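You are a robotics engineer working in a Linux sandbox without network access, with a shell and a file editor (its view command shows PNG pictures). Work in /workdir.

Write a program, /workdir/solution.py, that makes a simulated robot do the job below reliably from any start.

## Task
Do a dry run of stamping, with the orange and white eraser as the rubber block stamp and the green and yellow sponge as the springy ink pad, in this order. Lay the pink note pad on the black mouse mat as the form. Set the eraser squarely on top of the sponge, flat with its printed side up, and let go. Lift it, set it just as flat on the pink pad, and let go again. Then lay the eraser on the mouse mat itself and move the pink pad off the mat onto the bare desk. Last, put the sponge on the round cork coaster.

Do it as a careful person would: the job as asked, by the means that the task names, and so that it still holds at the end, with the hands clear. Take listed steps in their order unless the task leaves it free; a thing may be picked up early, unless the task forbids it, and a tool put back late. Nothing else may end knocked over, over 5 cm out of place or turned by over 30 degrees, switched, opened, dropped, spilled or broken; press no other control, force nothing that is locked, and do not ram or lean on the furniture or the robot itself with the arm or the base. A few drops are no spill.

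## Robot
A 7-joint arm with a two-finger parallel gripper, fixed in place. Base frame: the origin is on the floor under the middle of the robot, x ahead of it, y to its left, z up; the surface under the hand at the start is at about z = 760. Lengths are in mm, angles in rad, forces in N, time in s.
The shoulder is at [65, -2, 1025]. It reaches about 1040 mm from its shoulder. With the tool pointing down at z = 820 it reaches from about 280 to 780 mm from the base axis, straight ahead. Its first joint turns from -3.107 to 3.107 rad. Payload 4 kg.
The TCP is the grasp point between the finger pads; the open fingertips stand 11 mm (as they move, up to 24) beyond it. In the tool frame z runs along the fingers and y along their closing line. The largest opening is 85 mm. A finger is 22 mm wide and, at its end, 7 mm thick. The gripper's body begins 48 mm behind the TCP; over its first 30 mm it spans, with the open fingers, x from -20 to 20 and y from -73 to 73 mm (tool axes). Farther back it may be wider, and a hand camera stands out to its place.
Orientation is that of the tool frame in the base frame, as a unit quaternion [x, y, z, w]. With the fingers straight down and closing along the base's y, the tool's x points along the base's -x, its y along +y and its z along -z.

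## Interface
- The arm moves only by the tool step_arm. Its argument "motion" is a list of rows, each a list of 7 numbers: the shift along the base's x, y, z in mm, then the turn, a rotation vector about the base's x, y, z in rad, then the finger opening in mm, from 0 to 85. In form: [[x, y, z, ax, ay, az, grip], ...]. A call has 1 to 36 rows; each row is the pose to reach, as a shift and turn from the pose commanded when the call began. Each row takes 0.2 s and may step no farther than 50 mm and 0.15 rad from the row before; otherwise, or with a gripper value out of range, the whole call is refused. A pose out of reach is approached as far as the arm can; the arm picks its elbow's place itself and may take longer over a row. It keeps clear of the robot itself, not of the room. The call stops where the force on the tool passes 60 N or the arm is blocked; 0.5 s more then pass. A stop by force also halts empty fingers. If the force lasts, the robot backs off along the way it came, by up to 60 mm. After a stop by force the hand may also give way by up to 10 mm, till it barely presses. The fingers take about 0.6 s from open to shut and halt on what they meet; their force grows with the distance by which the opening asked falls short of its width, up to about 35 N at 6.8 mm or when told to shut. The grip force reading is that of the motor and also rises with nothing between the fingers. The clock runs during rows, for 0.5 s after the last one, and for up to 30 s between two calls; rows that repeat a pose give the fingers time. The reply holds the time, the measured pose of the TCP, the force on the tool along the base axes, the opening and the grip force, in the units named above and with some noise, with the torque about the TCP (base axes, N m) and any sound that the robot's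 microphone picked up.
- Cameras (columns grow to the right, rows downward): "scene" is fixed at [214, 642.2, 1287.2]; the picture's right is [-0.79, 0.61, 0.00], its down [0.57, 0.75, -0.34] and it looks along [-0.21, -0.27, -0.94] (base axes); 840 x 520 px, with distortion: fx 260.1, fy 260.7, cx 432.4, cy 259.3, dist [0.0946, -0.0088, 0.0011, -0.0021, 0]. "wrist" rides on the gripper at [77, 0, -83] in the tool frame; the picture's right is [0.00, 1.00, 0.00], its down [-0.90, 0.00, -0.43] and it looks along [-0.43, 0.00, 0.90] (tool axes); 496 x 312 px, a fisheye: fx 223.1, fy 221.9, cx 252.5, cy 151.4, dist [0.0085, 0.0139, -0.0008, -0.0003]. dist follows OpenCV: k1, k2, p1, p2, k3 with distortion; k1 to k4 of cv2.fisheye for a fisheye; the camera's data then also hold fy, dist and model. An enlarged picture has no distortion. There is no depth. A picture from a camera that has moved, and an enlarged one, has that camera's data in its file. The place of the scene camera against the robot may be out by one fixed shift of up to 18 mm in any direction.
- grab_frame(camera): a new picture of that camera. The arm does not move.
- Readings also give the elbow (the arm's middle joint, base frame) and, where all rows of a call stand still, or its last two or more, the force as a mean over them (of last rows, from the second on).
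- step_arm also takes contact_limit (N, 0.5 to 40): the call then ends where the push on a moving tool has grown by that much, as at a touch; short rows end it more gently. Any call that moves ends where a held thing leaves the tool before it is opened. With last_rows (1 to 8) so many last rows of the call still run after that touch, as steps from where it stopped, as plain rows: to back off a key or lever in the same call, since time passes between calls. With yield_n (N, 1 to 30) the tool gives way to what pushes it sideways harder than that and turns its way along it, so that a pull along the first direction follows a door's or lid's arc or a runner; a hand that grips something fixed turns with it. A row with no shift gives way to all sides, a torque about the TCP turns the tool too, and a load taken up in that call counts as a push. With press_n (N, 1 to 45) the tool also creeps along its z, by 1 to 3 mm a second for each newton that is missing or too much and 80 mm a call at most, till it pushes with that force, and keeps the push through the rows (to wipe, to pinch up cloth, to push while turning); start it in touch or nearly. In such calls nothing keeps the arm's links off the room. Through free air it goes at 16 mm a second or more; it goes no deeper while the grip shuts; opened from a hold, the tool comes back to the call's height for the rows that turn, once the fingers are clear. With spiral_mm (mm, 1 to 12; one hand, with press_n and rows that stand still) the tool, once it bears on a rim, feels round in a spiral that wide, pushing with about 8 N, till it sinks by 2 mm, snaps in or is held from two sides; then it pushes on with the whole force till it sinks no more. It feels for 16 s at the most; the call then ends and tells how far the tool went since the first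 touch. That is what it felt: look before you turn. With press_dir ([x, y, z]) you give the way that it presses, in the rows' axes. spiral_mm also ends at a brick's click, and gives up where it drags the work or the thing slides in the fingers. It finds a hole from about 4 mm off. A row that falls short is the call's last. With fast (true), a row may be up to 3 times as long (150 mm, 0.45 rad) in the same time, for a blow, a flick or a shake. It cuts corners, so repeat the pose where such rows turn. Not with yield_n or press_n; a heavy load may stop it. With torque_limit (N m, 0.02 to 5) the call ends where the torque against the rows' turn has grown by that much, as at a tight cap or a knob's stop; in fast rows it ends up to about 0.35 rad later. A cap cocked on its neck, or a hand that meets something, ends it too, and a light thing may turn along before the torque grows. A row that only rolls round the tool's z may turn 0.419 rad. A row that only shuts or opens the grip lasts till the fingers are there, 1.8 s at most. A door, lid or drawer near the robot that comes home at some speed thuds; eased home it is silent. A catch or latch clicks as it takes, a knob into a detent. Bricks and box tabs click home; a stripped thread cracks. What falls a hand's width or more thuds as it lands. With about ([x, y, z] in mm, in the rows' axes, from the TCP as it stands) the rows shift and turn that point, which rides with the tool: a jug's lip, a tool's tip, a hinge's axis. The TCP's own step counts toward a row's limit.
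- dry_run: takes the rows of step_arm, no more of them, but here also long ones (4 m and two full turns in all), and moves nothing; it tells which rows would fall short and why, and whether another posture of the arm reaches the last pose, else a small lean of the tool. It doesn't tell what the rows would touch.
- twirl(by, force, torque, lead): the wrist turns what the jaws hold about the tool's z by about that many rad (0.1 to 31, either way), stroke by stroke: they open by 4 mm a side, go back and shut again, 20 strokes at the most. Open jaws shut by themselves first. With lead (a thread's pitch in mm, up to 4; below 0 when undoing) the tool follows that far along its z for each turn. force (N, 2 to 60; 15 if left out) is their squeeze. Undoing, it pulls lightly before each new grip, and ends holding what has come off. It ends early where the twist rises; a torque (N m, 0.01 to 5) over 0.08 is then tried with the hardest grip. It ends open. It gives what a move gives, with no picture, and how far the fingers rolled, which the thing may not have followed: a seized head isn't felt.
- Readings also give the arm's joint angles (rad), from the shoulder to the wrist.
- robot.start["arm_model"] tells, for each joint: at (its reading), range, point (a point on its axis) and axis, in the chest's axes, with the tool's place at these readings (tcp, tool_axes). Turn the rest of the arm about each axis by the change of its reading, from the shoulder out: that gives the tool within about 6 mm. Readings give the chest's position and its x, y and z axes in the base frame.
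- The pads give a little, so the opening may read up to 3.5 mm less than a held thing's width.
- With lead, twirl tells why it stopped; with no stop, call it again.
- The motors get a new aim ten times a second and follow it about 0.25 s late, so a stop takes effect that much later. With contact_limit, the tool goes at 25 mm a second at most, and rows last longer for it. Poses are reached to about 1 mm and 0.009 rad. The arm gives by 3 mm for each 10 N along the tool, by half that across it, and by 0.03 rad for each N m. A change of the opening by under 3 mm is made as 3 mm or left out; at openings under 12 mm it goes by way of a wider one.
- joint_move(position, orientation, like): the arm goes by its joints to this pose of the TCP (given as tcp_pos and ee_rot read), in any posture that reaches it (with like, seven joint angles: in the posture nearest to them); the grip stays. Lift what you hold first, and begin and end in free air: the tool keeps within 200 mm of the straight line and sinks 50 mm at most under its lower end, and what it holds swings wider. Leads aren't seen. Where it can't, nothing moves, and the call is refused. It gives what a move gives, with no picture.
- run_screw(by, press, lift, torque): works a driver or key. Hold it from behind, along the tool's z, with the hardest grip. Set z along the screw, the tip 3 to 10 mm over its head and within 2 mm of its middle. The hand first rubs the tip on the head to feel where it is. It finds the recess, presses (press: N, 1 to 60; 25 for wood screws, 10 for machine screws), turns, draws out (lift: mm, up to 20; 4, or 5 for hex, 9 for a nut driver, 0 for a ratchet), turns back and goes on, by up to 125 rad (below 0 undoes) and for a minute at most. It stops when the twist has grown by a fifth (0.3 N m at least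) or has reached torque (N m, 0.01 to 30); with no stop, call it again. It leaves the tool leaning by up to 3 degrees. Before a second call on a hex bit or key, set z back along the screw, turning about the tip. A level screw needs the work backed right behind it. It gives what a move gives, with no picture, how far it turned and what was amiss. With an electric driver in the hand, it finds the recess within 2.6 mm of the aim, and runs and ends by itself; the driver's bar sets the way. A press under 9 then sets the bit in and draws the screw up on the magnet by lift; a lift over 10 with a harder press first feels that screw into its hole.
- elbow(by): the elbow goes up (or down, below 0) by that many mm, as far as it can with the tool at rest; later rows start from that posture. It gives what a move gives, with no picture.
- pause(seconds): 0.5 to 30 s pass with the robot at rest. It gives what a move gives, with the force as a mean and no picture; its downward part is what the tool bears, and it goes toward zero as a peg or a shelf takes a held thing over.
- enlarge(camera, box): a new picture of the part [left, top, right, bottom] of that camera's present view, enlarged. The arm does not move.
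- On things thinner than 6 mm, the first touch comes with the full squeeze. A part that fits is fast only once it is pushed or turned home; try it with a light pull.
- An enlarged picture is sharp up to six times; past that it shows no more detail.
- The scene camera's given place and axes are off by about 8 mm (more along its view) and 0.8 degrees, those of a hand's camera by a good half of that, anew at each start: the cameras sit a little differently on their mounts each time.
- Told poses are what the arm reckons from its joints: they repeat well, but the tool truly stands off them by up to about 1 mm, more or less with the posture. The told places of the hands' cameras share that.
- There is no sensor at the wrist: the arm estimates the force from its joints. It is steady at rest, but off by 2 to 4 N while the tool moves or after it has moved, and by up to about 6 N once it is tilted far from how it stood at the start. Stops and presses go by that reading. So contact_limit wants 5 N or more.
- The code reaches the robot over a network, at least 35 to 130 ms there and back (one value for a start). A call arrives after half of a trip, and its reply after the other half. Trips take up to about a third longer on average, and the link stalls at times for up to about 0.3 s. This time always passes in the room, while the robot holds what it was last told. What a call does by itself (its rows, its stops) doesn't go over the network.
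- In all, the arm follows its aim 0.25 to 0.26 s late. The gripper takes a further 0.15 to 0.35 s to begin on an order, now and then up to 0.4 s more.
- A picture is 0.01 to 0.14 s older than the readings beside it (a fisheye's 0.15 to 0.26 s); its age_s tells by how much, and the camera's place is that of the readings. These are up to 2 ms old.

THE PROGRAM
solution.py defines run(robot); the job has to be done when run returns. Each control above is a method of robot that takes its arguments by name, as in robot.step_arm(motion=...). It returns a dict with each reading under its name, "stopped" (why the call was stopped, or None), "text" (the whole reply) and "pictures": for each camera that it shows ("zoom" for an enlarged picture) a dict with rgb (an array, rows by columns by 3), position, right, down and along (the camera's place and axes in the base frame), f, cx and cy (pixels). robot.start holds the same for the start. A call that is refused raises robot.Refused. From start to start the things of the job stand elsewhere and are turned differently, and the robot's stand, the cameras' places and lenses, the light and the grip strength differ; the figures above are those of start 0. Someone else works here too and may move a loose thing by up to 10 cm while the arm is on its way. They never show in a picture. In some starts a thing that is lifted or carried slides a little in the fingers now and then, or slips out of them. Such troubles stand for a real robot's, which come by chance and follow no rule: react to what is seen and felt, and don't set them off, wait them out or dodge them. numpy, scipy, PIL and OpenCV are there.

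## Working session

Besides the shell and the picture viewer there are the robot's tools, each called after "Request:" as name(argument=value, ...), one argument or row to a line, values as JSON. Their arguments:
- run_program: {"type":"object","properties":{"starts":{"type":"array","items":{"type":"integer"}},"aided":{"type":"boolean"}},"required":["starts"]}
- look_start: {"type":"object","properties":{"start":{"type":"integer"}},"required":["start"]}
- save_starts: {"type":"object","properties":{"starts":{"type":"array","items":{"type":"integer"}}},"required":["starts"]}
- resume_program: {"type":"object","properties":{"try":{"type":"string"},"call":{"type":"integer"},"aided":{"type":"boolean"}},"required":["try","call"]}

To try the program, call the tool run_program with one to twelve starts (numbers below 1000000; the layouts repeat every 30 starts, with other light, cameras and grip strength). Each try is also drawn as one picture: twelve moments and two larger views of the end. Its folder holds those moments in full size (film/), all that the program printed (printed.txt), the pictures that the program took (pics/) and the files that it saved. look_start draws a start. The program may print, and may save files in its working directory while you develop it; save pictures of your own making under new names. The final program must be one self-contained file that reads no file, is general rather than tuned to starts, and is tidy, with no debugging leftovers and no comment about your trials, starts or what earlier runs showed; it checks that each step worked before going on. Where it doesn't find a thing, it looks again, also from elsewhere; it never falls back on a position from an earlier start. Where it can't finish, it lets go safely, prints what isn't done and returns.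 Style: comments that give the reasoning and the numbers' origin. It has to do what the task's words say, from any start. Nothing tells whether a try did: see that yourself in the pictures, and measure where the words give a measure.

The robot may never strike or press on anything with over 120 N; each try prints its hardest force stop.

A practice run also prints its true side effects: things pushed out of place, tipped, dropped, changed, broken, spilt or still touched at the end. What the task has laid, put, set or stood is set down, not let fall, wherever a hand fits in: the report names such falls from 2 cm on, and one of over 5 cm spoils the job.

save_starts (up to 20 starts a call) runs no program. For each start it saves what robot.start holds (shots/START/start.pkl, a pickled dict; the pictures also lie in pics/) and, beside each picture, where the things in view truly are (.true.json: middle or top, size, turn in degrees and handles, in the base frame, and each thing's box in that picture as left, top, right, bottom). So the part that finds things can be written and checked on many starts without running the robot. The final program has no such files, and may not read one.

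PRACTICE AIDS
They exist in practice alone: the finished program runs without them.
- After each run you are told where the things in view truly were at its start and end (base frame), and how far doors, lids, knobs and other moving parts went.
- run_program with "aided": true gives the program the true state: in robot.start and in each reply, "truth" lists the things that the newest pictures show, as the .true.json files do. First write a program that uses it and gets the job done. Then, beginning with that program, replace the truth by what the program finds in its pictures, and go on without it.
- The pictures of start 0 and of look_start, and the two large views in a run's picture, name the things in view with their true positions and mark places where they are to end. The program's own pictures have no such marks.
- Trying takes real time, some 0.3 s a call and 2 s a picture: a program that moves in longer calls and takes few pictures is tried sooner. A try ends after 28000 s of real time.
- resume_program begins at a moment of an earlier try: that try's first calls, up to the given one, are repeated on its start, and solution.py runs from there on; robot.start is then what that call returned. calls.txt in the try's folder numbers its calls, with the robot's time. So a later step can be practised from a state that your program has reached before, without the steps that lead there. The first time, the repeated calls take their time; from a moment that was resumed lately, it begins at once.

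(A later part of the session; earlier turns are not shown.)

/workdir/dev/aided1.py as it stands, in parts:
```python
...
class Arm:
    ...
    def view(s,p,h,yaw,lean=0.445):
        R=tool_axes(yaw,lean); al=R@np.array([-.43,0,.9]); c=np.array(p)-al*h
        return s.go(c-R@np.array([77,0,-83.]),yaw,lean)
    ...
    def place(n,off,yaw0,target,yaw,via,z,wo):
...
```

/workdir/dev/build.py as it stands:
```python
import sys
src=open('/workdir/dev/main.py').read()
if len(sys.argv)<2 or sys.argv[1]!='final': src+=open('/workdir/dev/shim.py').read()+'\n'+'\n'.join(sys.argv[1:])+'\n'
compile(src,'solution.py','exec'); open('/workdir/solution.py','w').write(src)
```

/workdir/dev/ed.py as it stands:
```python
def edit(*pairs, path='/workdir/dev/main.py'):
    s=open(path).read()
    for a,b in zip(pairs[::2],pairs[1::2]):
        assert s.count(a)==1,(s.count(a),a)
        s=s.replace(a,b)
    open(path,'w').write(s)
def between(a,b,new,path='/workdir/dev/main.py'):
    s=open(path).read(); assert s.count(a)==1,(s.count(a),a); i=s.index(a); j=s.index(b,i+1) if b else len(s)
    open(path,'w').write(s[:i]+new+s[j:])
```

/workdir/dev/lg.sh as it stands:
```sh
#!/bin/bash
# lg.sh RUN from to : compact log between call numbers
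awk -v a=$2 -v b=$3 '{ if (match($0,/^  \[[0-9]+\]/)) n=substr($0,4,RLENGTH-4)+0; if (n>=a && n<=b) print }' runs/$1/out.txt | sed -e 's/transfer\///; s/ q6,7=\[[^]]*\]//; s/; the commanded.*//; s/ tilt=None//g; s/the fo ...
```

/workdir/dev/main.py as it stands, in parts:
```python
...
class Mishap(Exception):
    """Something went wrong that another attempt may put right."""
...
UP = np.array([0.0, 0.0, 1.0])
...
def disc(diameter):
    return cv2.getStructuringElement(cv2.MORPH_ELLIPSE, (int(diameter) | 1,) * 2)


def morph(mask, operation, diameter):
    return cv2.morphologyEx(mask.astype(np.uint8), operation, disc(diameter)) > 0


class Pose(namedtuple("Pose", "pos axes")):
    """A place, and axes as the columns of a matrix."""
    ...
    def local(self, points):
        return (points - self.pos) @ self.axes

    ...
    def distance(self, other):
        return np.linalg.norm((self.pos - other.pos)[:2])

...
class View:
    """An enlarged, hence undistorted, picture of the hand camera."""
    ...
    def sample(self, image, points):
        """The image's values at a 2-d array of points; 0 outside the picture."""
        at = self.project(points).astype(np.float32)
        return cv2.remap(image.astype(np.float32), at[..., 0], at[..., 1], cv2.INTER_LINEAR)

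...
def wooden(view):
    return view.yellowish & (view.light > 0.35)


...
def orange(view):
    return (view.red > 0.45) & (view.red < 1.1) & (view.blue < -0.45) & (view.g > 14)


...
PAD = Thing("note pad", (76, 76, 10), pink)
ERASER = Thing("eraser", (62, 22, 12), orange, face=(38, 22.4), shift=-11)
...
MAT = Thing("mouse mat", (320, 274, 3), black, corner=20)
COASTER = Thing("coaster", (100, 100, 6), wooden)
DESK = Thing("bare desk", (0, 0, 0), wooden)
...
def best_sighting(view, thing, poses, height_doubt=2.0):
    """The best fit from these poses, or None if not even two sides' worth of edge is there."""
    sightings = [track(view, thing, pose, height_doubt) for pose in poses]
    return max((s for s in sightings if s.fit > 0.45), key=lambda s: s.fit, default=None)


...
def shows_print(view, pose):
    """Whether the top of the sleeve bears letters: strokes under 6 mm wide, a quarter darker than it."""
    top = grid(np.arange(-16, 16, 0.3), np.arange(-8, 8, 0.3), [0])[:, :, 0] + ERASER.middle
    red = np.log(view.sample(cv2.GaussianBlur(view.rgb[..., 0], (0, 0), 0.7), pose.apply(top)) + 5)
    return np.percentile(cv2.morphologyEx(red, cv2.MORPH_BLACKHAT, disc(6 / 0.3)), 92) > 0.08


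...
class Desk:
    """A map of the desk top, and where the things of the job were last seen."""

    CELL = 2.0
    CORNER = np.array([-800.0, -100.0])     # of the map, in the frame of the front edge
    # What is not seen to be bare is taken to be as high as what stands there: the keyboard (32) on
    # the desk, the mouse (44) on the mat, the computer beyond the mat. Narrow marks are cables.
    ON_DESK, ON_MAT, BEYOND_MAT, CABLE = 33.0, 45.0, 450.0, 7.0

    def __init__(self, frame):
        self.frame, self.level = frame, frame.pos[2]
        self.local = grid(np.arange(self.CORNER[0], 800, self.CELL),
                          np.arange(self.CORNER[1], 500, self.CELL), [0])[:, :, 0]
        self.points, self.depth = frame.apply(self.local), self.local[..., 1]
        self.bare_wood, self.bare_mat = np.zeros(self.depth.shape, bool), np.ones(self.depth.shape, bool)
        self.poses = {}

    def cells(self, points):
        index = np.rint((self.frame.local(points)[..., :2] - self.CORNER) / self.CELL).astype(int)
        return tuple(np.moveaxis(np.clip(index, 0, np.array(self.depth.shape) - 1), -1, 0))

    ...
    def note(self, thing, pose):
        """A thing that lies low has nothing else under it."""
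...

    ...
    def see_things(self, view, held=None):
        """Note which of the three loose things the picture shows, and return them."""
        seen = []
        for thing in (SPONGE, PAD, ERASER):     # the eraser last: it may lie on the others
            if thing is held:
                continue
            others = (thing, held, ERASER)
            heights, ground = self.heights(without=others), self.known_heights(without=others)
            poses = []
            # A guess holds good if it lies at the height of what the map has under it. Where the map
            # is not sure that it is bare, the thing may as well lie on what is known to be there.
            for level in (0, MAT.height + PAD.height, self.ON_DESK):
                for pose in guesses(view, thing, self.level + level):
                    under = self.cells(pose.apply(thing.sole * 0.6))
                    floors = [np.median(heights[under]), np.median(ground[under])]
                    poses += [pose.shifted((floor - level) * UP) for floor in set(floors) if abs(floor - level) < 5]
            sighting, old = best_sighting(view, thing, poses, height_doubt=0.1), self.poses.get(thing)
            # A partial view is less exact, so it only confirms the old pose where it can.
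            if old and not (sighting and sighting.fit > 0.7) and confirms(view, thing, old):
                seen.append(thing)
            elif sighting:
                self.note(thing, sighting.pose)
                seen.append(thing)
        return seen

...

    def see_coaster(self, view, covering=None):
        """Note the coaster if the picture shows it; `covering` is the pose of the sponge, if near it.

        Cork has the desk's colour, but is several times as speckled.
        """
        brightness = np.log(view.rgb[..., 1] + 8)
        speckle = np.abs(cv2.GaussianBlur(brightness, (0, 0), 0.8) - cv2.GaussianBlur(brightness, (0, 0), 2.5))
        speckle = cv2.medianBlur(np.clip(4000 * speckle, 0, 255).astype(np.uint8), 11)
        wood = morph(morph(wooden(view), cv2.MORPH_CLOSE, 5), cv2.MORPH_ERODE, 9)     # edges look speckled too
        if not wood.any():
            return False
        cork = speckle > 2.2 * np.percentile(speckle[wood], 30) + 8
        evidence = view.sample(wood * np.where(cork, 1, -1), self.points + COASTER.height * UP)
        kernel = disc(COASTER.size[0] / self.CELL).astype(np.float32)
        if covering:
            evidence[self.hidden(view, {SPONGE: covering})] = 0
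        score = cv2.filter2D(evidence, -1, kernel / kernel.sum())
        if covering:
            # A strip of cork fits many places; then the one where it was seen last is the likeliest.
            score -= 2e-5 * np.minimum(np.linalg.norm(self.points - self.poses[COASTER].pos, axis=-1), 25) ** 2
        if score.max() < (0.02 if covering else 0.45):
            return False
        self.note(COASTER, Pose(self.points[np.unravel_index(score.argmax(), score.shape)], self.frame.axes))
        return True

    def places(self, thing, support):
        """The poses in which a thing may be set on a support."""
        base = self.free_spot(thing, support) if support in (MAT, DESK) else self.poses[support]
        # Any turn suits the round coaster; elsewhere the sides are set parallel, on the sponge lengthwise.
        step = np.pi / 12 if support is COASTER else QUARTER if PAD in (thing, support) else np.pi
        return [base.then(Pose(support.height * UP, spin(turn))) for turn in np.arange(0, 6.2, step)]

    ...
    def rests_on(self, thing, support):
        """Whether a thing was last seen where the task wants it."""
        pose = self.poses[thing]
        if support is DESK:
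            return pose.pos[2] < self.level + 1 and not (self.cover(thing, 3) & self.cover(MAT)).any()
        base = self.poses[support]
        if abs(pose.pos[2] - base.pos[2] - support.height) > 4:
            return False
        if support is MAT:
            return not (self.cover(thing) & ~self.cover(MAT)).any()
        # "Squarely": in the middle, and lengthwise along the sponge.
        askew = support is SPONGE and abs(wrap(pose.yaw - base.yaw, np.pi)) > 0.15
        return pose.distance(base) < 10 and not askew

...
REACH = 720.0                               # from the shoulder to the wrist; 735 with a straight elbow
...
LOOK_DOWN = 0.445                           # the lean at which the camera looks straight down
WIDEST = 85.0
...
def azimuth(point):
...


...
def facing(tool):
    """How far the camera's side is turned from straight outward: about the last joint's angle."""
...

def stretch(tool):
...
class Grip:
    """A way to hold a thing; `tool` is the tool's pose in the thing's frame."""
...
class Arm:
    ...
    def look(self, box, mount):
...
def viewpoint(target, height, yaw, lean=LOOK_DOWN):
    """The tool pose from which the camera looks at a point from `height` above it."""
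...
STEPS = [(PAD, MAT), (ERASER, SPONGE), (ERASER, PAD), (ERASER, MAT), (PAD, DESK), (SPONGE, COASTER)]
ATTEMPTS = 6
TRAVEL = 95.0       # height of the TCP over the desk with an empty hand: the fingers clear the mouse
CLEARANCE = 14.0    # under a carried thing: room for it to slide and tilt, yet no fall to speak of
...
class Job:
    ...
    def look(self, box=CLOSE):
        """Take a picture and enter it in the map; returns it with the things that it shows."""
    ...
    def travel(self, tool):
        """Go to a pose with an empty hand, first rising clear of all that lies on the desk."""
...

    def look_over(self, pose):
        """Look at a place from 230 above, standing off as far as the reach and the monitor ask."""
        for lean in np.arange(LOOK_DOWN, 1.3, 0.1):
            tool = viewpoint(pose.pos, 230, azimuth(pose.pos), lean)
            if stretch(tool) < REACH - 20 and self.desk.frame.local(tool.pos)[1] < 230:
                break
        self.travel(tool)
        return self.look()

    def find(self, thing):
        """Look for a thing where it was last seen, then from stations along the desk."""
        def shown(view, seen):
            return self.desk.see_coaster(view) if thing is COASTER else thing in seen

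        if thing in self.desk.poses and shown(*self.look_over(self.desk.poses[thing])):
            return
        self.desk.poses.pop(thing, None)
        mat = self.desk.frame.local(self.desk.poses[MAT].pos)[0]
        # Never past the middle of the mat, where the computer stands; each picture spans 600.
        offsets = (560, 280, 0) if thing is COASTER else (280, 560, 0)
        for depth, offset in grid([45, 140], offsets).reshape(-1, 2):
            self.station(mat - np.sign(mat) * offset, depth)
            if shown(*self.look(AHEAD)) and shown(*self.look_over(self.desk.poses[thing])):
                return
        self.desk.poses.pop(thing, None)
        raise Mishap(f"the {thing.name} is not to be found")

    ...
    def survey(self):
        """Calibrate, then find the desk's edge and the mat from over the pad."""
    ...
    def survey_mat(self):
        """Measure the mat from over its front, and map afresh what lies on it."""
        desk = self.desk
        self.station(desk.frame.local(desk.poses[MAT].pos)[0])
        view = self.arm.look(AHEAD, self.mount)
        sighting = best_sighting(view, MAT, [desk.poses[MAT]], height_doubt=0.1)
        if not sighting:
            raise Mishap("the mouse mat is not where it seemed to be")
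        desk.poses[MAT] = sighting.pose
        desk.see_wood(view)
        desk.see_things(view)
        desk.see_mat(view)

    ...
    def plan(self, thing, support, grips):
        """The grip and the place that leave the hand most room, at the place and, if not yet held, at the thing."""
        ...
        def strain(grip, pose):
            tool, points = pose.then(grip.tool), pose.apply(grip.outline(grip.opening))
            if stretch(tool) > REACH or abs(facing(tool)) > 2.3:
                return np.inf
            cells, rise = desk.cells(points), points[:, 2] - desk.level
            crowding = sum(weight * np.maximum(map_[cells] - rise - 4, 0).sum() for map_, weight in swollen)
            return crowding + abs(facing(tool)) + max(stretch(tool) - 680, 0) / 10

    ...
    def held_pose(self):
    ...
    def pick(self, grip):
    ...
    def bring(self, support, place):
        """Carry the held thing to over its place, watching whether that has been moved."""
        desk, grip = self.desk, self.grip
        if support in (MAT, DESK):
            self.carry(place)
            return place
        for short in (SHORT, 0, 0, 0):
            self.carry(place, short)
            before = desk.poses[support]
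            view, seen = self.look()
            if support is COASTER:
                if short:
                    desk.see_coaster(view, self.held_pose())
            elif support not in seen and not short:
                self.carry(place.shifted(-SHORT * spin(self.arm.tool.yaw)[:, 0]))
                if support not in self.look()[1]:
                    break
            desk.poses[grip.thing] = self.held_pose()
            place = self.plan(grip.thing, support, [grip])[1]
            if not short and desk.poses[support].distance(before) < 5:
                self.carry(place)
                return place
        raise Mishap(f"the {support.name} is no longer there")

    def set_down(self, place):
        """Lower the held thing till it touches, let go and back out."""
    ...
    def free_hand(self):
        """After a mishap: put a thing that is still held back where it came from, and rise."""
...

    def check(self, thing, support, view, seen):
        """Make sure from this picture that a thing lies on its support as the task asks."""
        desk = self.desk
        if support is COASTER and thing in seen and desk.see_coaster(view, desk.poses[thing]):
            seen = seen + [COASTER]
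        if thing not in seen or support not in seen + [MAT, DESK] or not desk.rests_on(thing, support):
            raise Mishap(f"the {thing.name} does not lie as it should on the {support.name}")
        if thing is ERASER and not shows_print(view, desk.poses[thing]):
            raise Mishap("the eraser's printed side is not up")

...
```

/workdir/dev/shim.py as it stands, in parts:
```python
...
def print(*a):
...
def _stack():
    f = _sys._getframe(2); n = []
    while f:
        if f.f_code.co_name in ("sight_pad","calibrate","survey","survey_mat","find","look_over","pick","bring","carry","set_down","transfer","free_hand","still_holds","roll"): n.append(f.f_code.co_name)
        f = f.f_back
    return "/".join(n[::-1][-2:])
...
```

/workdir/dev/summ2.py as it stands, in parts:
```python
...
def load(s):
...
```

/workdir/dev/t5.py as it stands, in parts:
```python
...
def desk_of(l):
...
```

View /workdir/dev/v.png

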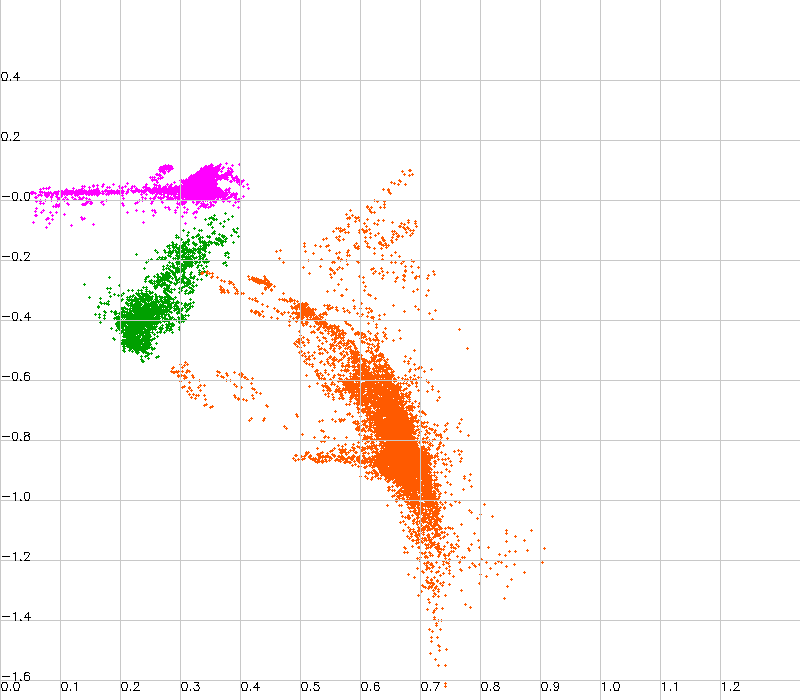

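```bash
cd /workdir && cat > /tmp/e.py <<'EOF'
import sys; sys.path.insert(0,'/workdir/dev')
from ed import *
edit('''    return (view.red > 0.45) & (view.red < 1.1) & (view.blue < -0.45) & (view.g > 14)
''','''    # The glossy sleeve mirrors white and purple light, but stays redder than wood or pad.
    return (((view.red > 0.39) & (view.red < 1.1) & (view.blue < np.minimum(2 * view.red - 1, 0.15)) & (view.g > 14))
            | (view.clipped & (view.red > 0.28) & (view.blue < -0.5)))
''','''            sighting, old = best_sighting(view, thing, poses, height_doubt=0.1), self.poses.get(thing)
''','''            poses = [pose for pose in poses if -30 < self.frame.local(pose.pos)[1] < self.BACK]
            sighting, old = best_sighting(view, thing, poses, height_doubt=0), self.poses.get(thing)
''','[desk.poses[MAT]], height_doubt=0.1)','[desk.poses[MAT]], height_doubt=0)',
'''    ON_DESK, ON_MAT, BEYOND_MAT, CABLE = 33.0, 45.0, 450.0, 7.0
''','''    ON_DESK, ON_MAT, BEYOND_MAT, CABLE = 33.0, 45.0, 450.0, 7.0
    # The monitor's screen hangs over the desk from this depth and height on; from BACK on lie its
    # foot, cables and other clutter, where the hand has no business.
    SCREEN_DEPTH, SCREEN_HEIGHT, BACK = 345.0, 165.0, 420.0
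''')
between('    def see_coaster','    def places','''    def see_coaster(self, view):
        """Whether the picture shows the coaster, or a strip of it where it was seen last; notes its place.

        Cork has the desk's colour, but is several times as speckled.
        """
        brightness = np.log(view.rgb[..., 1] + 8)
        speckle = np.abs(cv2.GaussianBlur(brightness, (0, 0), 0.8) - cv2.GaussianBlur(brightness, (0, 0), 2.5))
        speckle = cv2.medianBlur(np.clip(4000 * speckle, 0, 255).astype(np.uint8), 11)
        # Small dark spots belong to the cork. Cables and the edges of things would look speckled too.
        spots = ndimage.label(~wooden(view), np.ones((3, 3)))[0]
        wood = morph((spots == 0) | (np.bincount(spots.ravel()) < 60)[spots], cv2.MORPH_ERODE, 9)
        if not wood.any():
            return False
        cork = speckle > 2.2 * np.percentile(speckle[wood], 30) + 8
        evidence = view.sample(wood * np.where(cork, 1, -1), self.points + COASTER.height * UP)
        kernel = disc(COASTER.size[0] / self.CELL).astype(np.float32)
        # The score is the share of the disc that shows cork, less the share that shows plain wood.
        score = np.where(self.depth < self.BACK, cv2.filter2D(evidence, -1, kernel / kernel.sum()), -1)
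        best = Pose(self.points[np.unravel_index(score.argmax(), score.shape)], self.frame.axes)
        old = self.poses.get(COASTER)
        before = score[self.cells(old.pos)] if old else 0
        self.debug = (score.max(), before)
        # A partial view fits many places, so it only counts against the old one where it is far better.
        if score.max() > 0.9 or score.max() > max(before, 0) + (0.2 if old else 0.5):
            self.note(COASTER, best)
            return True
        return before > 0.01

''')
edit('''                    desk.see_coaster(view, self.held_pose())''','''                    desk.see_coaster(view)''',
'''        if support is COASTER and thing in seen and desk.see_coaster(view, desk.poses[thing]):''','''        if support is COASTER and desk.see_coaster(view):''',
'''        return pose.distance(base) < 10 and not askew''','''        return pose.distance(base) < (20 if support is COASTER else 10) and not askew''',
'''            return crowding + abs(facing(tool))''','''            overhead = np.minimum(desk.depth[cells] - desk.SCREEN_DEPTH, rise + CLEARANCE - desk.SCREEN_HEIGHT)
            crowding += 0.3 * np.maximum(overhead, 0).sum()
            return crowding + abs(facing(tool))''')
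EOF
python3 /tmp/e.py && cat > dev/t9.py <<'EOF'
import sys,pickle,glob; sys.path.insert(0,'/workdir/dev')
from t5 import *
for d in sorted(sum([glob.glob(a) for a in sys.argv[1:]],[])):
    L=pickle.load(open(d+'/log.pkl','rb')); out=[]
    for i,l in enumerate(L):
        if l['frame'] is None or not l['poses'] or 'mouse mat' not in l['poses']: continue
        v=View(l['pic'],l['mount']); D=desk_of(l); T={t['name']:t for t in l['truth'] or []}
        c=[t for m in L for t in m['truth'] or [] if t['name']=='coaster']
        if not c: continue
        c=np.array((T.get('coaster') or c[0])['centre'],float)
        if COASTER in D.poses and np.linalg.norm(D.poses[COASTER].pos-c)>20: D.poses.pop(COASTER)
        had=COASTER in D.poses; D.debug=(0,0)
        r=D.see_coaster(v)
        if r or D.debug[0]>.15 or 'coaster' in T: print(d[5:],i,l['name'][-12:],'old' if had else '','vis' if 'coaster' in T else '',r,np.round(D.debug,2),r and np.round((D.poses[COASTER].pos-c)[:2]))
EOF
python3 dev/t9.py 'runs/008*' 'runs/010*'; python3 dev/t8.py | grep accepted
```

```text
008_start1 7 survey  vis True [1. 0.] [ 2. -7.]
008_start1 8 survey_mat  vis False [0.16 0.  ] False
008_start1 9 survey_mat  vis False [0.21 0.  ] False
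008_start1 10 find  vis True [1. 0.] [-6. -7.]
008_start1 11 nd/look_over old vis True [1.   0.97] [-2. -3.]
008_start11 7 survey  vis False [0.13 0.  ] False
008_start11 8 survey_mat  vis False [0.14 0.  ] False
008_start11 9 survey_mat  vis False [0.16 0.  ] False
008_start11 10 find  vis True [1. 0.] [ 8. -9.]
008_start11 11 nd/look_over old vis True [1.   0.88] [ 4. -2.]
008_start19 7 survey  vis False [0.16 0.  ] False
008_start19 8 survey_mat  vis False [0.14 0.  ] False
008_start19 9 survey_mat  vis False [0.16 0.  ] False
008_start19 10 find  vis True [1. 0.] [ 6. -8.]
008_start19 11 nd/look_over old vis True [0.97 0.87] [ 3. -2.]
008_start22 7 survey  vis False [0.27 0.  ] False
008_start22 8 survey_mat  vis False [0.23 0.  ] False
008_start22 9 survey_mat  vis False [0.23 0.  ] False
008_start22 10 find  vis True [0.99 0.  ] [  2. -13.]
008_start22 11 nd/look_over old vis True [0.96 0.81] [ 1. -3.]
008_start25 7 survey  vis False [0.14 0.  ] False
008_start25 8 survey_mat  vis False [0.17 0.  ] False
008_start25 9 survey_mat  vis False [0.17 0.  ] False
008_start25 10 find  vis True [1. 0.] [ 9. -6.]
008_start25 11 nd/look_over old vis True [0.97 0.84] [ 2. -2.]
008_start4 7 survey  vis False [0.09 0.  ] False
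008_start4 8 survey_mat  vis False [0.15 0.  ] False
008_start4 9 survey_mat  vis False [0.16 0.  ] False
008_start4 10 find  vis True [1. 0.] [  3. -12.]
008_start4 11 nd/look_over old vis True [0.99 0.78] [4. 1.]
008_start6 7 survey  vis False [0.13 0.  ] False
008_start6 8 survey_mat  vis False [0.14 0.  ] False
008_start6 9 survey_mat  vis False [0.21 0.  ] False
008_start6 10 find  vis True [1. 0.] [ 0. -4.]
008_start6 11 nd/look_over old vis True [0.99 0.97] [-1.  0.]
010_start17 8 survey  vis False [0.14 0.  ] False
010_start17 9 r/survey_mat  vis False [0.13 0.  ] False
010_start17 10 ransfer/pick  vis False [0.04 0.  ] False
010_start17 11 ransfer/pick  vis False [0.04 0.  ] False
010_start17 12 transfer  vis False [0.07 0.  ] False
010_start17 13 ransfer/pick  vis False [0.08 0.  ] False
010_start17 14 ransfer/pick  vis False [0.02 0.  ] False
010_start17 15 ansfer/bring  vis False [0.03 0.  ] False
010_start17 16 ansfer/bring  vis False [0.03 0.  ] False
010_start17 17 transfer  vis False [0.09 0.  ] False
010_start17 18 nd/look_over  vis False [0.06 0.  ] False
010_start17 19 nd/look_over  vis False [0.11 0.  ] False
010_start17 20 ransfer/pick  vis False [0.05 0.  ] False
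010_start17 21 ransfer/pick  vis False [0.05 0.  ] False
010_start17 22 ansfer/bring  vis False [0.05 0.  ] False
010_start17 23 ansfer/bring  vis False [0.03 0.  ] False
010_start17 24 transfer  vis False [0.08 0.  ] False
010_start17 25 ransfer/pick  vis False [0.07 0.  ] False
010_start17 26 ransfer/pick  vis False [0.04 0.  ] False
010_start17 27 ansfer/bring  vis False [0.04 0.  ] False
010_start17 28 ansfer/bring  vis False [0.02 0.  ] False
010_start17 29 transfer  vis False [0.02 0.  ] False
010_start17 30 r/survey_mat  vis False [0.14 0.  ] False
010_start17 31 ransfer/pick  vis False [0.06 0.  ] False
010_start17 32 ransfer/pick  vis False [0.02 0.  ] False
010_start17 33 transfer  vis False [0.12 0.  ] False
010_start17 34 ransfer/pick  vis False [0.02 0.  ] False
010_start17 35 ransfer/pick  vis False [0.01 0.  ] False
010_start17 36 nd/look_over  vis False [0.08 0.  ] False
010_start17 37 ransfer/pick  vis False [0.02 0.  ] False
010_start17 38 ransfer/pick  vis False [0.03 0.  ] False
010_start17 39 transfer  vis False [0.04 0.  ] False
010_start17 40 ransfer/find  vis True [1. 0.] [1. 2.]
010_start17 41 nd/look_over old vis True [1.   0.99] [-0.  1.]
010_start17 42 ransfer/pick old vis False [0.05 0.  ] False
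010_start17 43 ransfer/pick old vis False [0.05 0.  ] False
010_start17 44 ansfer/bring old vis True [0.86 0.82] [-0.  1.]
010_start17 45 ansfer/bring old vis False [0.06 0.  ] False
010_start17 46 transfer old vis True [0.14 0.05] [ 7. -6.]
010_start17 47 nd/look_over old vis True [0.17 0.16] [-3.  1.]
010_start17 48 ransfer/find  vis False [0.37 0.  ] False
010_start17 49 ransfer/find  vis False [0.15 0.  ] False
010_start17 50 nd/look_over  vis False [0.06 0.  ] False
010_start17 51 nd/look_over  vis False [0.14 0.  ] False
010_start17 52 ransfer/pick  vis False [0.13 0.  ] False
010_start17 53 ransfer/pick  vis False [0.05 0.  ] False
010_start17 54 ansfer/bring  vis False [0.11 0.  ] False
010_start17 55 ansfer/bring  vis False [0.01 0.  ] False
010_start17 56 transfer  vis False [0.03 0.  ] False
010_start17 57 nd/look_over  vis False [0.14 0.  ] False
010_start17 58 ransfer/find  vis True [1. 0.] [ 1. -7.]
010_start17 59 nd/look_over old vis True [1.   0.97] [1. 1.]
010_start17 60 nd/look_over old vis False [0.06 0.  ] False
010_start17 61 ransfer/pick old vis False [0.02 0.  ] False
010_start17 62 nd/look_over old vis True [1. 1.] [-0.  3.]
010_start17 63 nd/look_over old vis False [0.06 0.  ] False
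010_start17 64 nd/look_over old vis True [1. 1.] [-0.  0.]
010_start17 65 nd/look_over old vis False [0.04 0.  ] False
010_start17 66 nd/look_over old vis True [1. 1.] [1. 1.]
010_start17 67 nd/look_over old vis False [0.04 0.  ] False
010_start2 8 survey  vis False [0.14 0.  ] False
010_start2 9 r/survey_mat  vis False [0.17 0.  ] False
010_start2 10 ransfer/pick  vis False [0.06 0.  ] False
010_start2 11 ransfer/pick  vis False [0.03 0.  ] False
010_start2 12 transfer  vis False [0.07 0.  ] False
010_start2 13 ransfer/pick  vis False [0.01 0.  ] False
010_start2 14 ransfer/pick  vis False [0.01 0.  ] False
010_start2 15 ansfer/bring  vis False [0.01 0.  ] False
010_start2 16 ansfer/bring  vis False [0.03 0.  ] False
010_start2 17 transfer  vis False [0.1 0. ] False
010_start2 18 ransfer/pick  vis False [0.01 0.  ] False
010_start2 19 ransfer/pick  vis False [0.03 0.  ] False
010_start2 20 ansfer/bring  vis False [0.03 0.  ] False
010_start2 21 ansfer/bring  vis False [0.01 0.  ] False
010_start2 22 transfer  vis False [0.03 0.  ] False
010_start2 23 r/survey_mat  vis False [0.12 0.  ] False
010_start2 24 ransfer/pick  vis False [0.01 0.  ] False
010_start2 25 ransfer/pick  vis False [0.01 0.  ] False
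010_start2 26 transfer  vis False [0.08 0.  ] False
010_start2 27 ransfer/pick  vis False [0.03 0.  ] False
010_start2 28 ransfer/pick  vis False [0.01 0.  ] False
010_start2 29 transfer  vis False [0.04 0.  ] False
010_start2 30 ransfer/find  vis True [1. 0.] [ 7. -5.]
010_start2 31 nd/look_over old vis True [0.99 0.92] [ 2. -0.]
010_start2 32 ransfer/pick old vis False [0.03 0.  ] False
010_start2 33 ransfer/pick old vis False [0.02 0.  ] False
010_start2 34 ansfer/bring old vis True [0.36 0.33] [ 2. -0.]
010_start2 35 ansfer/bring old vis False [0.03 0.  ] False
010_start2 36 transfer old vis True [0.11 0.05] [ 7. -2.]
010_start2 37 nd/look_over old vis True [0.11 0.1 ] [-3.  2.]
010_start2 38 ransfer/find  vis False [0.21 0.  ] False
010_start2 39 ransfer/find  vis False [0.11 0.  ] False
010_start2 40 nd/look_over  vis False [0.03 0.  ] False
010_start2 41 nd/look_over  vis False [0.09 0.  ] False
010_start2 42 nd/look_over  vis False [0.03 0.  ] False
010_start2 43 nd/look_over  vis False [0.1 0. ] False
010_start2 44 nd/look_over  vis False [0.04 0.  ] False
010_start2 45 nd/look_over  vis False [0.1 0. ] False
010_start2 46 nd/look_over  vis False [0.03 0.  ] False
010_start2 47 nd/look_over  vis False [0.09 0.  ] False
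010_start2 48 nd/look_over  vis False [0.03 0.  ] False
010_start2 49 nd/look_over  vis False [0.09 0.  ] False
010_start9 8 survey  vis False [0.09 0.  ] False
010_start9 9 r/survey_mat  vis False [0.15 0.  ] False
010_start9 10 ransfer/pick  vis False [0.04 0.  ] False
010_start9 11 ransfer/pick  vis False [0.02 0.  ] False
010_start9 12 transfer  vis False [0.04 0.  ] False
010_start9 13 ransfer/pick  vis False [0.05 0.  ] False
010_start9 14 ransfer/pick  vis False [0.09 0.  ] False
010_start9 15 ansfer/bring  vis False [0.05 0.  ] False
010_start9 16 ansfer/bring  vis False [0.05 0.  ] False
010_start9 17 transfer  vis False [0.06 0.  ] False
010_start9 18 ransfer/pick  vis False [0.04 0.  ] False
010_start9 19 ransfer/pick  vis False [0.05 0.  ] False
010_start9 20 nd/look_over  vis False [0.03 0.  ] False
010_start9 21 nd/look_over  vis False [0.1 0. ] False
010_start9 22 ransfer/pick  vis False [0.06 0.  ] False
010_start9 23 ransfer/pick  vis False [0.05 0.  ] False
010_start9 24 ansfer/bring  vis False [0.06 0.  ] False
010_start9 25 ansfer/bring  vis False [0.03 0.  ] False
010_start9 26 transfer  vis False [0.09 0.  ] False
010_start9 27 r/survey_mat  vis False [0.11 0.  ] False
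010_start9 28 ransfer/pick  vis False [0.04 0.  ] False
010_start9 29 ransfer/pick  vis False [0.03 0.  ] False
010_start9 30 r/survey_mat  vis False [0.12 0.  ] False
010_start9 31 nd/look_over  vis False [0.03 0.  ] False
010_start9 32 ransfer/pick  vis False [0.03 0.  ] False
010_start9 33 r/survey_mat  vis False [0.12 0.  ] False
010_start9 34 nd/look_over  vis False [0.02 0.  ] False
010_start9 35 ransfer/pick  vis False [0.04 0.  ] False
010_start9 36 r/survey_mat  vis False [0.12 0.  ] False
010_start9 37 nd/look_over  vis False [0.03 0.  ] False
010_start9 38 ransfer/pick  vis False [0.05 0.  ] False
010_start9 39 r/survey_mat  vis False [0.12 0.  ] False
010_start9 40 nd/look_over  vis False [0.03 0.  ] False
010_start9 41 ransfer/pick  vis False [0.04 0.  ] False
010_start9 42 r/survey_mat  vis False [0.12 0.  ] False
010_start9 43 nd/look_over  vis False [0.03 0.  ] False
010_start9 44 ransfer/pick  vis False [0.03 0.  ] False
wood 2253 accepted 0.734
sticky notes 3596 accepted 0.989
eraser 9504 accepted 0.997
```

```bash
cd /workdir && dev/lg.sh 010_start17 37 56; python3 dev/mont.py runs/010_start17 "[13,14,15,16,17,18]" 6
```

```text
 [37] t=67 pick rows=14 z=869.9 w=37.5 f=0.0 F=[0.6, -0.3, -1.1] 
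 [38] t=70 pick rows=13 z=811.6 w=37.5 f=0.2 F=[-0.6, 0.4, -0.3] 
 [39] PIC 13 pick
 sees (0.3s) eraser [-227. 32. 0.] yaw=124 err=[-0.2 1.1 0.5] tilt=0
 [40] t=71 pick rows=2 z=811.5 w=37.5 f=0.0 F=[-0.4, 0.8, -1.1] 
 [41] t=74 pick rows=10 z=785.9 w=37.5 f=0.0 F=[-0.4, -0.1, 0.1] 
 [42] t=76 pick rows=1 z=786.1 w=22.1 f=21.5 F=[-0.5, -0.4, 2.5] 
 [43] t=77 pick rows=3 z=799.8 w=22.1 f=21.6 F=[0.8, 0.2, -2.1] 
 [44] PIC 14 pick
 sees (0.2s) 
 [45] t=84 bring/carry rows=30 z=811.9 w=22.1 f=21.5 F=[-1.6, 0.9, -0.3] 
 [46] PIC 15 bring
 sees (0.4s) note pad [279. 88. 3.] yaw=180 err=[-0.2 -0.6 0.4] tilt=0
 plan (0.1s) eraser->sponge width=22.0 lean=0.00 toolyaw=-180 place=[301. 239. 35.] yaw=-180 stretch=706
 [47] t=87 bring/carry rows=10 z=834.7 w=22.1 f=21.1 F=[-0.2, -0.7, -1.3] 
 [48] PIC 16 bring
 sees (0.4s) sponge [301. 239. 3.] yaw=-180 err=[1.6 0.1 0.4]; note pad [279. 88. 3.] yaw=180 err=[-0.2 -0.6 0.4] tilt=0
 plan (0.1s) eraser->sponge width=22.0 lean=0.00 toolyaw=-180 place=[301. 239. 35.] yaw=-180 stretch=706
 [49] t=89 bring/carry rows=2 z=834.1 w=22.1 f=21.8 F=[0.8, 0.2, -1.4] 
 [50] t=92 set_down rows=9 z=820.9 w=22.1 f=21.4 F=[0.4, 0.5, 1.5] 
 [51] t=92 set_down rows=1 z=819.8 w=38.0 f=0.0 F=[0.4, 0.5, 0.4] 
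 [52] t=94 set_down rows=5 z=910.3 w=38.0 f=0.0 F=[0.5, 0.3, -1.1] 
 [53] PIC 17 transfer
 sees (0.6s) sponge [299. 238. 3.] yaw=180 err=[-0.7 0.9 0.4]; note pad [277. 88. 3.] yaw=90 err=[-1.1 1.3 0.4] tilt=0
PRINT Mishap: the eraser does not lie as it should on the sponge
 [54] t=99 find/look_over rows=17 z=885.4 w=38.0 f=0.0 F=[-0.4, 0.3, -0.6] 
 [55] PIC 18 find/look_over
 sees (0.5s) sponge [299. 239. 3.] yaw=180 err=[-0.2 0.8 0.4]; note pad [277. 88. 3.] yaw=90 err=[-1.1 1.3 0.4] tilt=0; eraser [301. 239. 35.] yaw=-180 err=[-0.4 1.1 0.4] tilt=0
 [56] t=100 find/look_over rows=2 z=917.7 w=38.0 f=0.1 F=[0.1, -0.1, -0.4] 
```

View /workdir/dev/v.png

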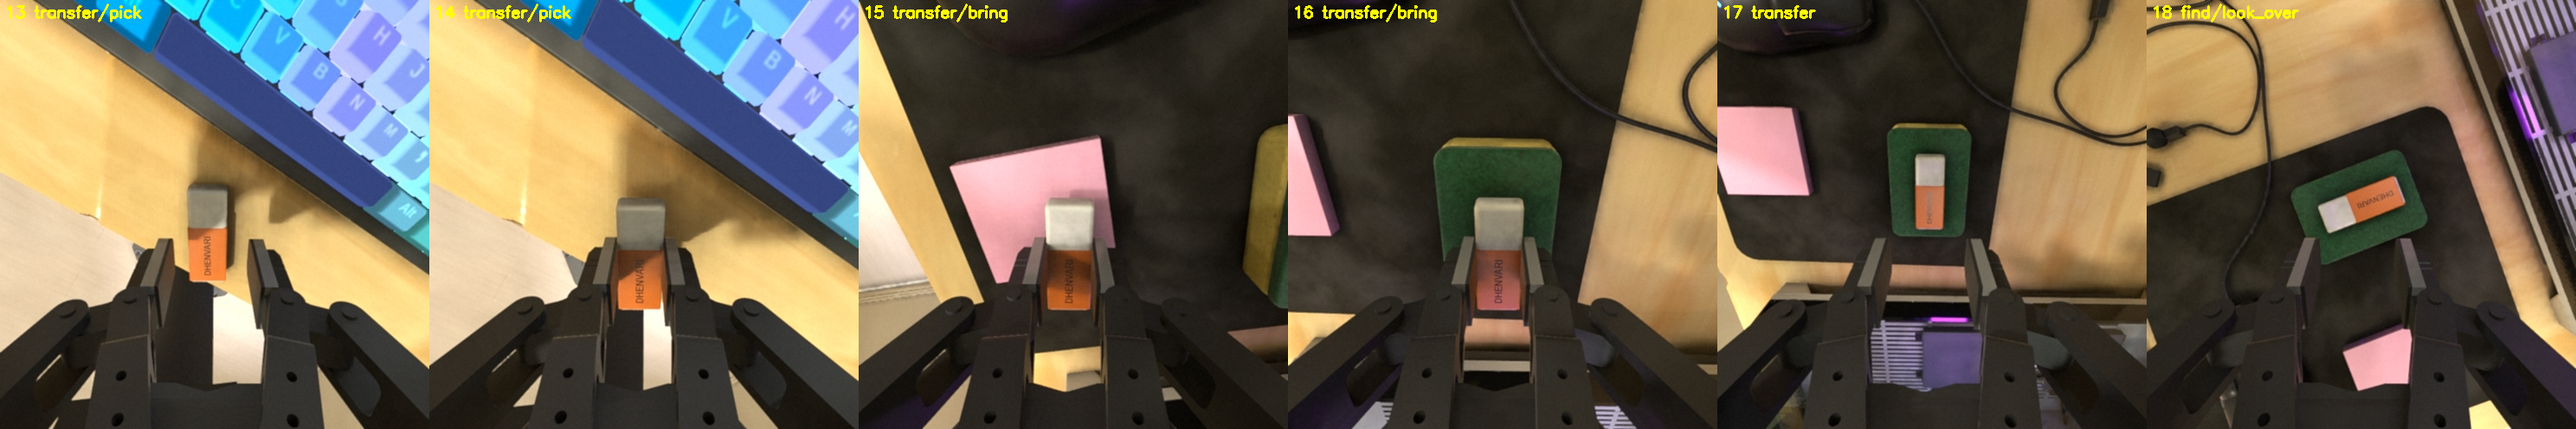

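```bash
cd /workdir && cat > /tmp/e.py <<'EOF'
import sys; sys.path.insert(0,'/workdir/dev')
from ed import *
edit("        self.debug = (score.max(), before)\n","","(0.2 if old else 0.5)","(0.35 if old else 0.5)")
between('''    def check(self''',None,'''    def shows(self, thing, support, view, seen):
        """Whether this picture shows a thing lying on its support as the task asks."""
        desk = self.desk
        support_seen = desk.see_coaster(view) if support is COASTER else support in seen + [MAT, DESK]
        return (thing in seen and support_seen and desk.rests_on(thing, support)
                and (thing is not ERASER or shows_print(view, desk.poses[thing])))

    def holds_good(self, thing, support):
        """Look a step's result over, if need be from two sides, since glare comes and goes with the view."""
        return any(self.shows(thing, support, *self.look_over(self.desk.poses[thing], side)) for side in (0, 1))

    def transfer(self, thing, support, attempt):
        """Set a thing on a support and see that it lies there. After a mishap, first look for both."""
        desk = self.desk
        if support is MAT:
            self.survey_mat()
        for item in (support, thing):
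            if item not in (MAT, DESK) and (attempt or item not in desk.poses):
                self.find(item)
        if support is PAD and not desk.rests_on(PAD, MAT):      # the form belongs on the mat
            self.transfer(PAD, MAT, attempt)
        # What has failed twice is not tried the same way again.
        grips = [Grip(thing, quarters, lean) for quarters in range(4) for lean in LEANS[attempt // 2:]]
        grip, place = self.plan(thing, support, [grip for grip in grips if grip.width < WIDEST - 5])
        self.pick(grip)
        self.set_down(self.bring(support, place))
        if not (self.shows(thing, support, *self.look()) or self.holds_good(thing, support)):
            raise Mishap(f"the {thing.name} does not lie as it should on the {support.name}")

    def persist(self, action, first=0):
        """Call action(attempt) until it goes through without a mishap."""
        for attempt in range(first, ATTEMPTS):
            try:
                return action(attempt)
            except (Mishap, self.refused) as mishap:
                print(f"Mishap: {mishap}")
                self.free_hand()
        raise Mishap(f"gave up after {ATTEMPTS} attempts")


def run(robot):
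    job, todo = Job(robot), list(STEPS)
    try:
        job.persist(lambda attempt: job.survey())
        for review in range(3):
            while todo:
                job.persist(lambda attempt: job.transfer(*todo[0], attempt), first=review)
                todo.pop(0)
            # The last three steps have to hold at the end. Looking at them also leaves the hand high and clear.
            todo = [step for step in STEPS[:2:-1] if not job.holds_good(*step)][::-1]
            if not todo:
                break
    except (Mishap, robot.Refused) as mishap:
        print(f"Stopped: {mishap}")
    print("Not done: " + ", ".join(f"{a.name} onto {b.name}" for a, b in todo) if todo else "Done.")
''')
between('    def look_over','    def find(self','''    def look_over(self, pose, back=0):
        """Look at a place from 230 above, standing off as far as the reach and the monitor ask, or farther `back`."""
        for lean in np.arange(LOOK_DOWN, 1.3, 0.1):
            tool = viewpoint(pose.pos, 230, azimuth(pose.pos), lean)
            if stretch(tool) < REACH - 20 and self.desk.frame.local(tool.pos)[1] < 230:
                break
        self.travel(viewpoint(pose.pos, 230 + 30 * back, azimuth(pose.pos), lean + 0.2 * back))
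        return self.look()

''')
edit("ATTEMPTS = 6\n","ATTEMPTS = 7\nLEANS = (0, 0.25, LOOK_DOWN, 0.61, 0.75, 0.9)\n","self.desk.poses[thing], side)) for side in (0, 1))","self.desk.poses[thing], back)) for back in (0, 1))","if need be from two sides","if need be from two places")
EOF
python3 /tmp/e.py && sed -i 's/"still_holds"/"holds_good"/' dev/shim.py && python3 dev/build.py
```

```text
(no output)
```

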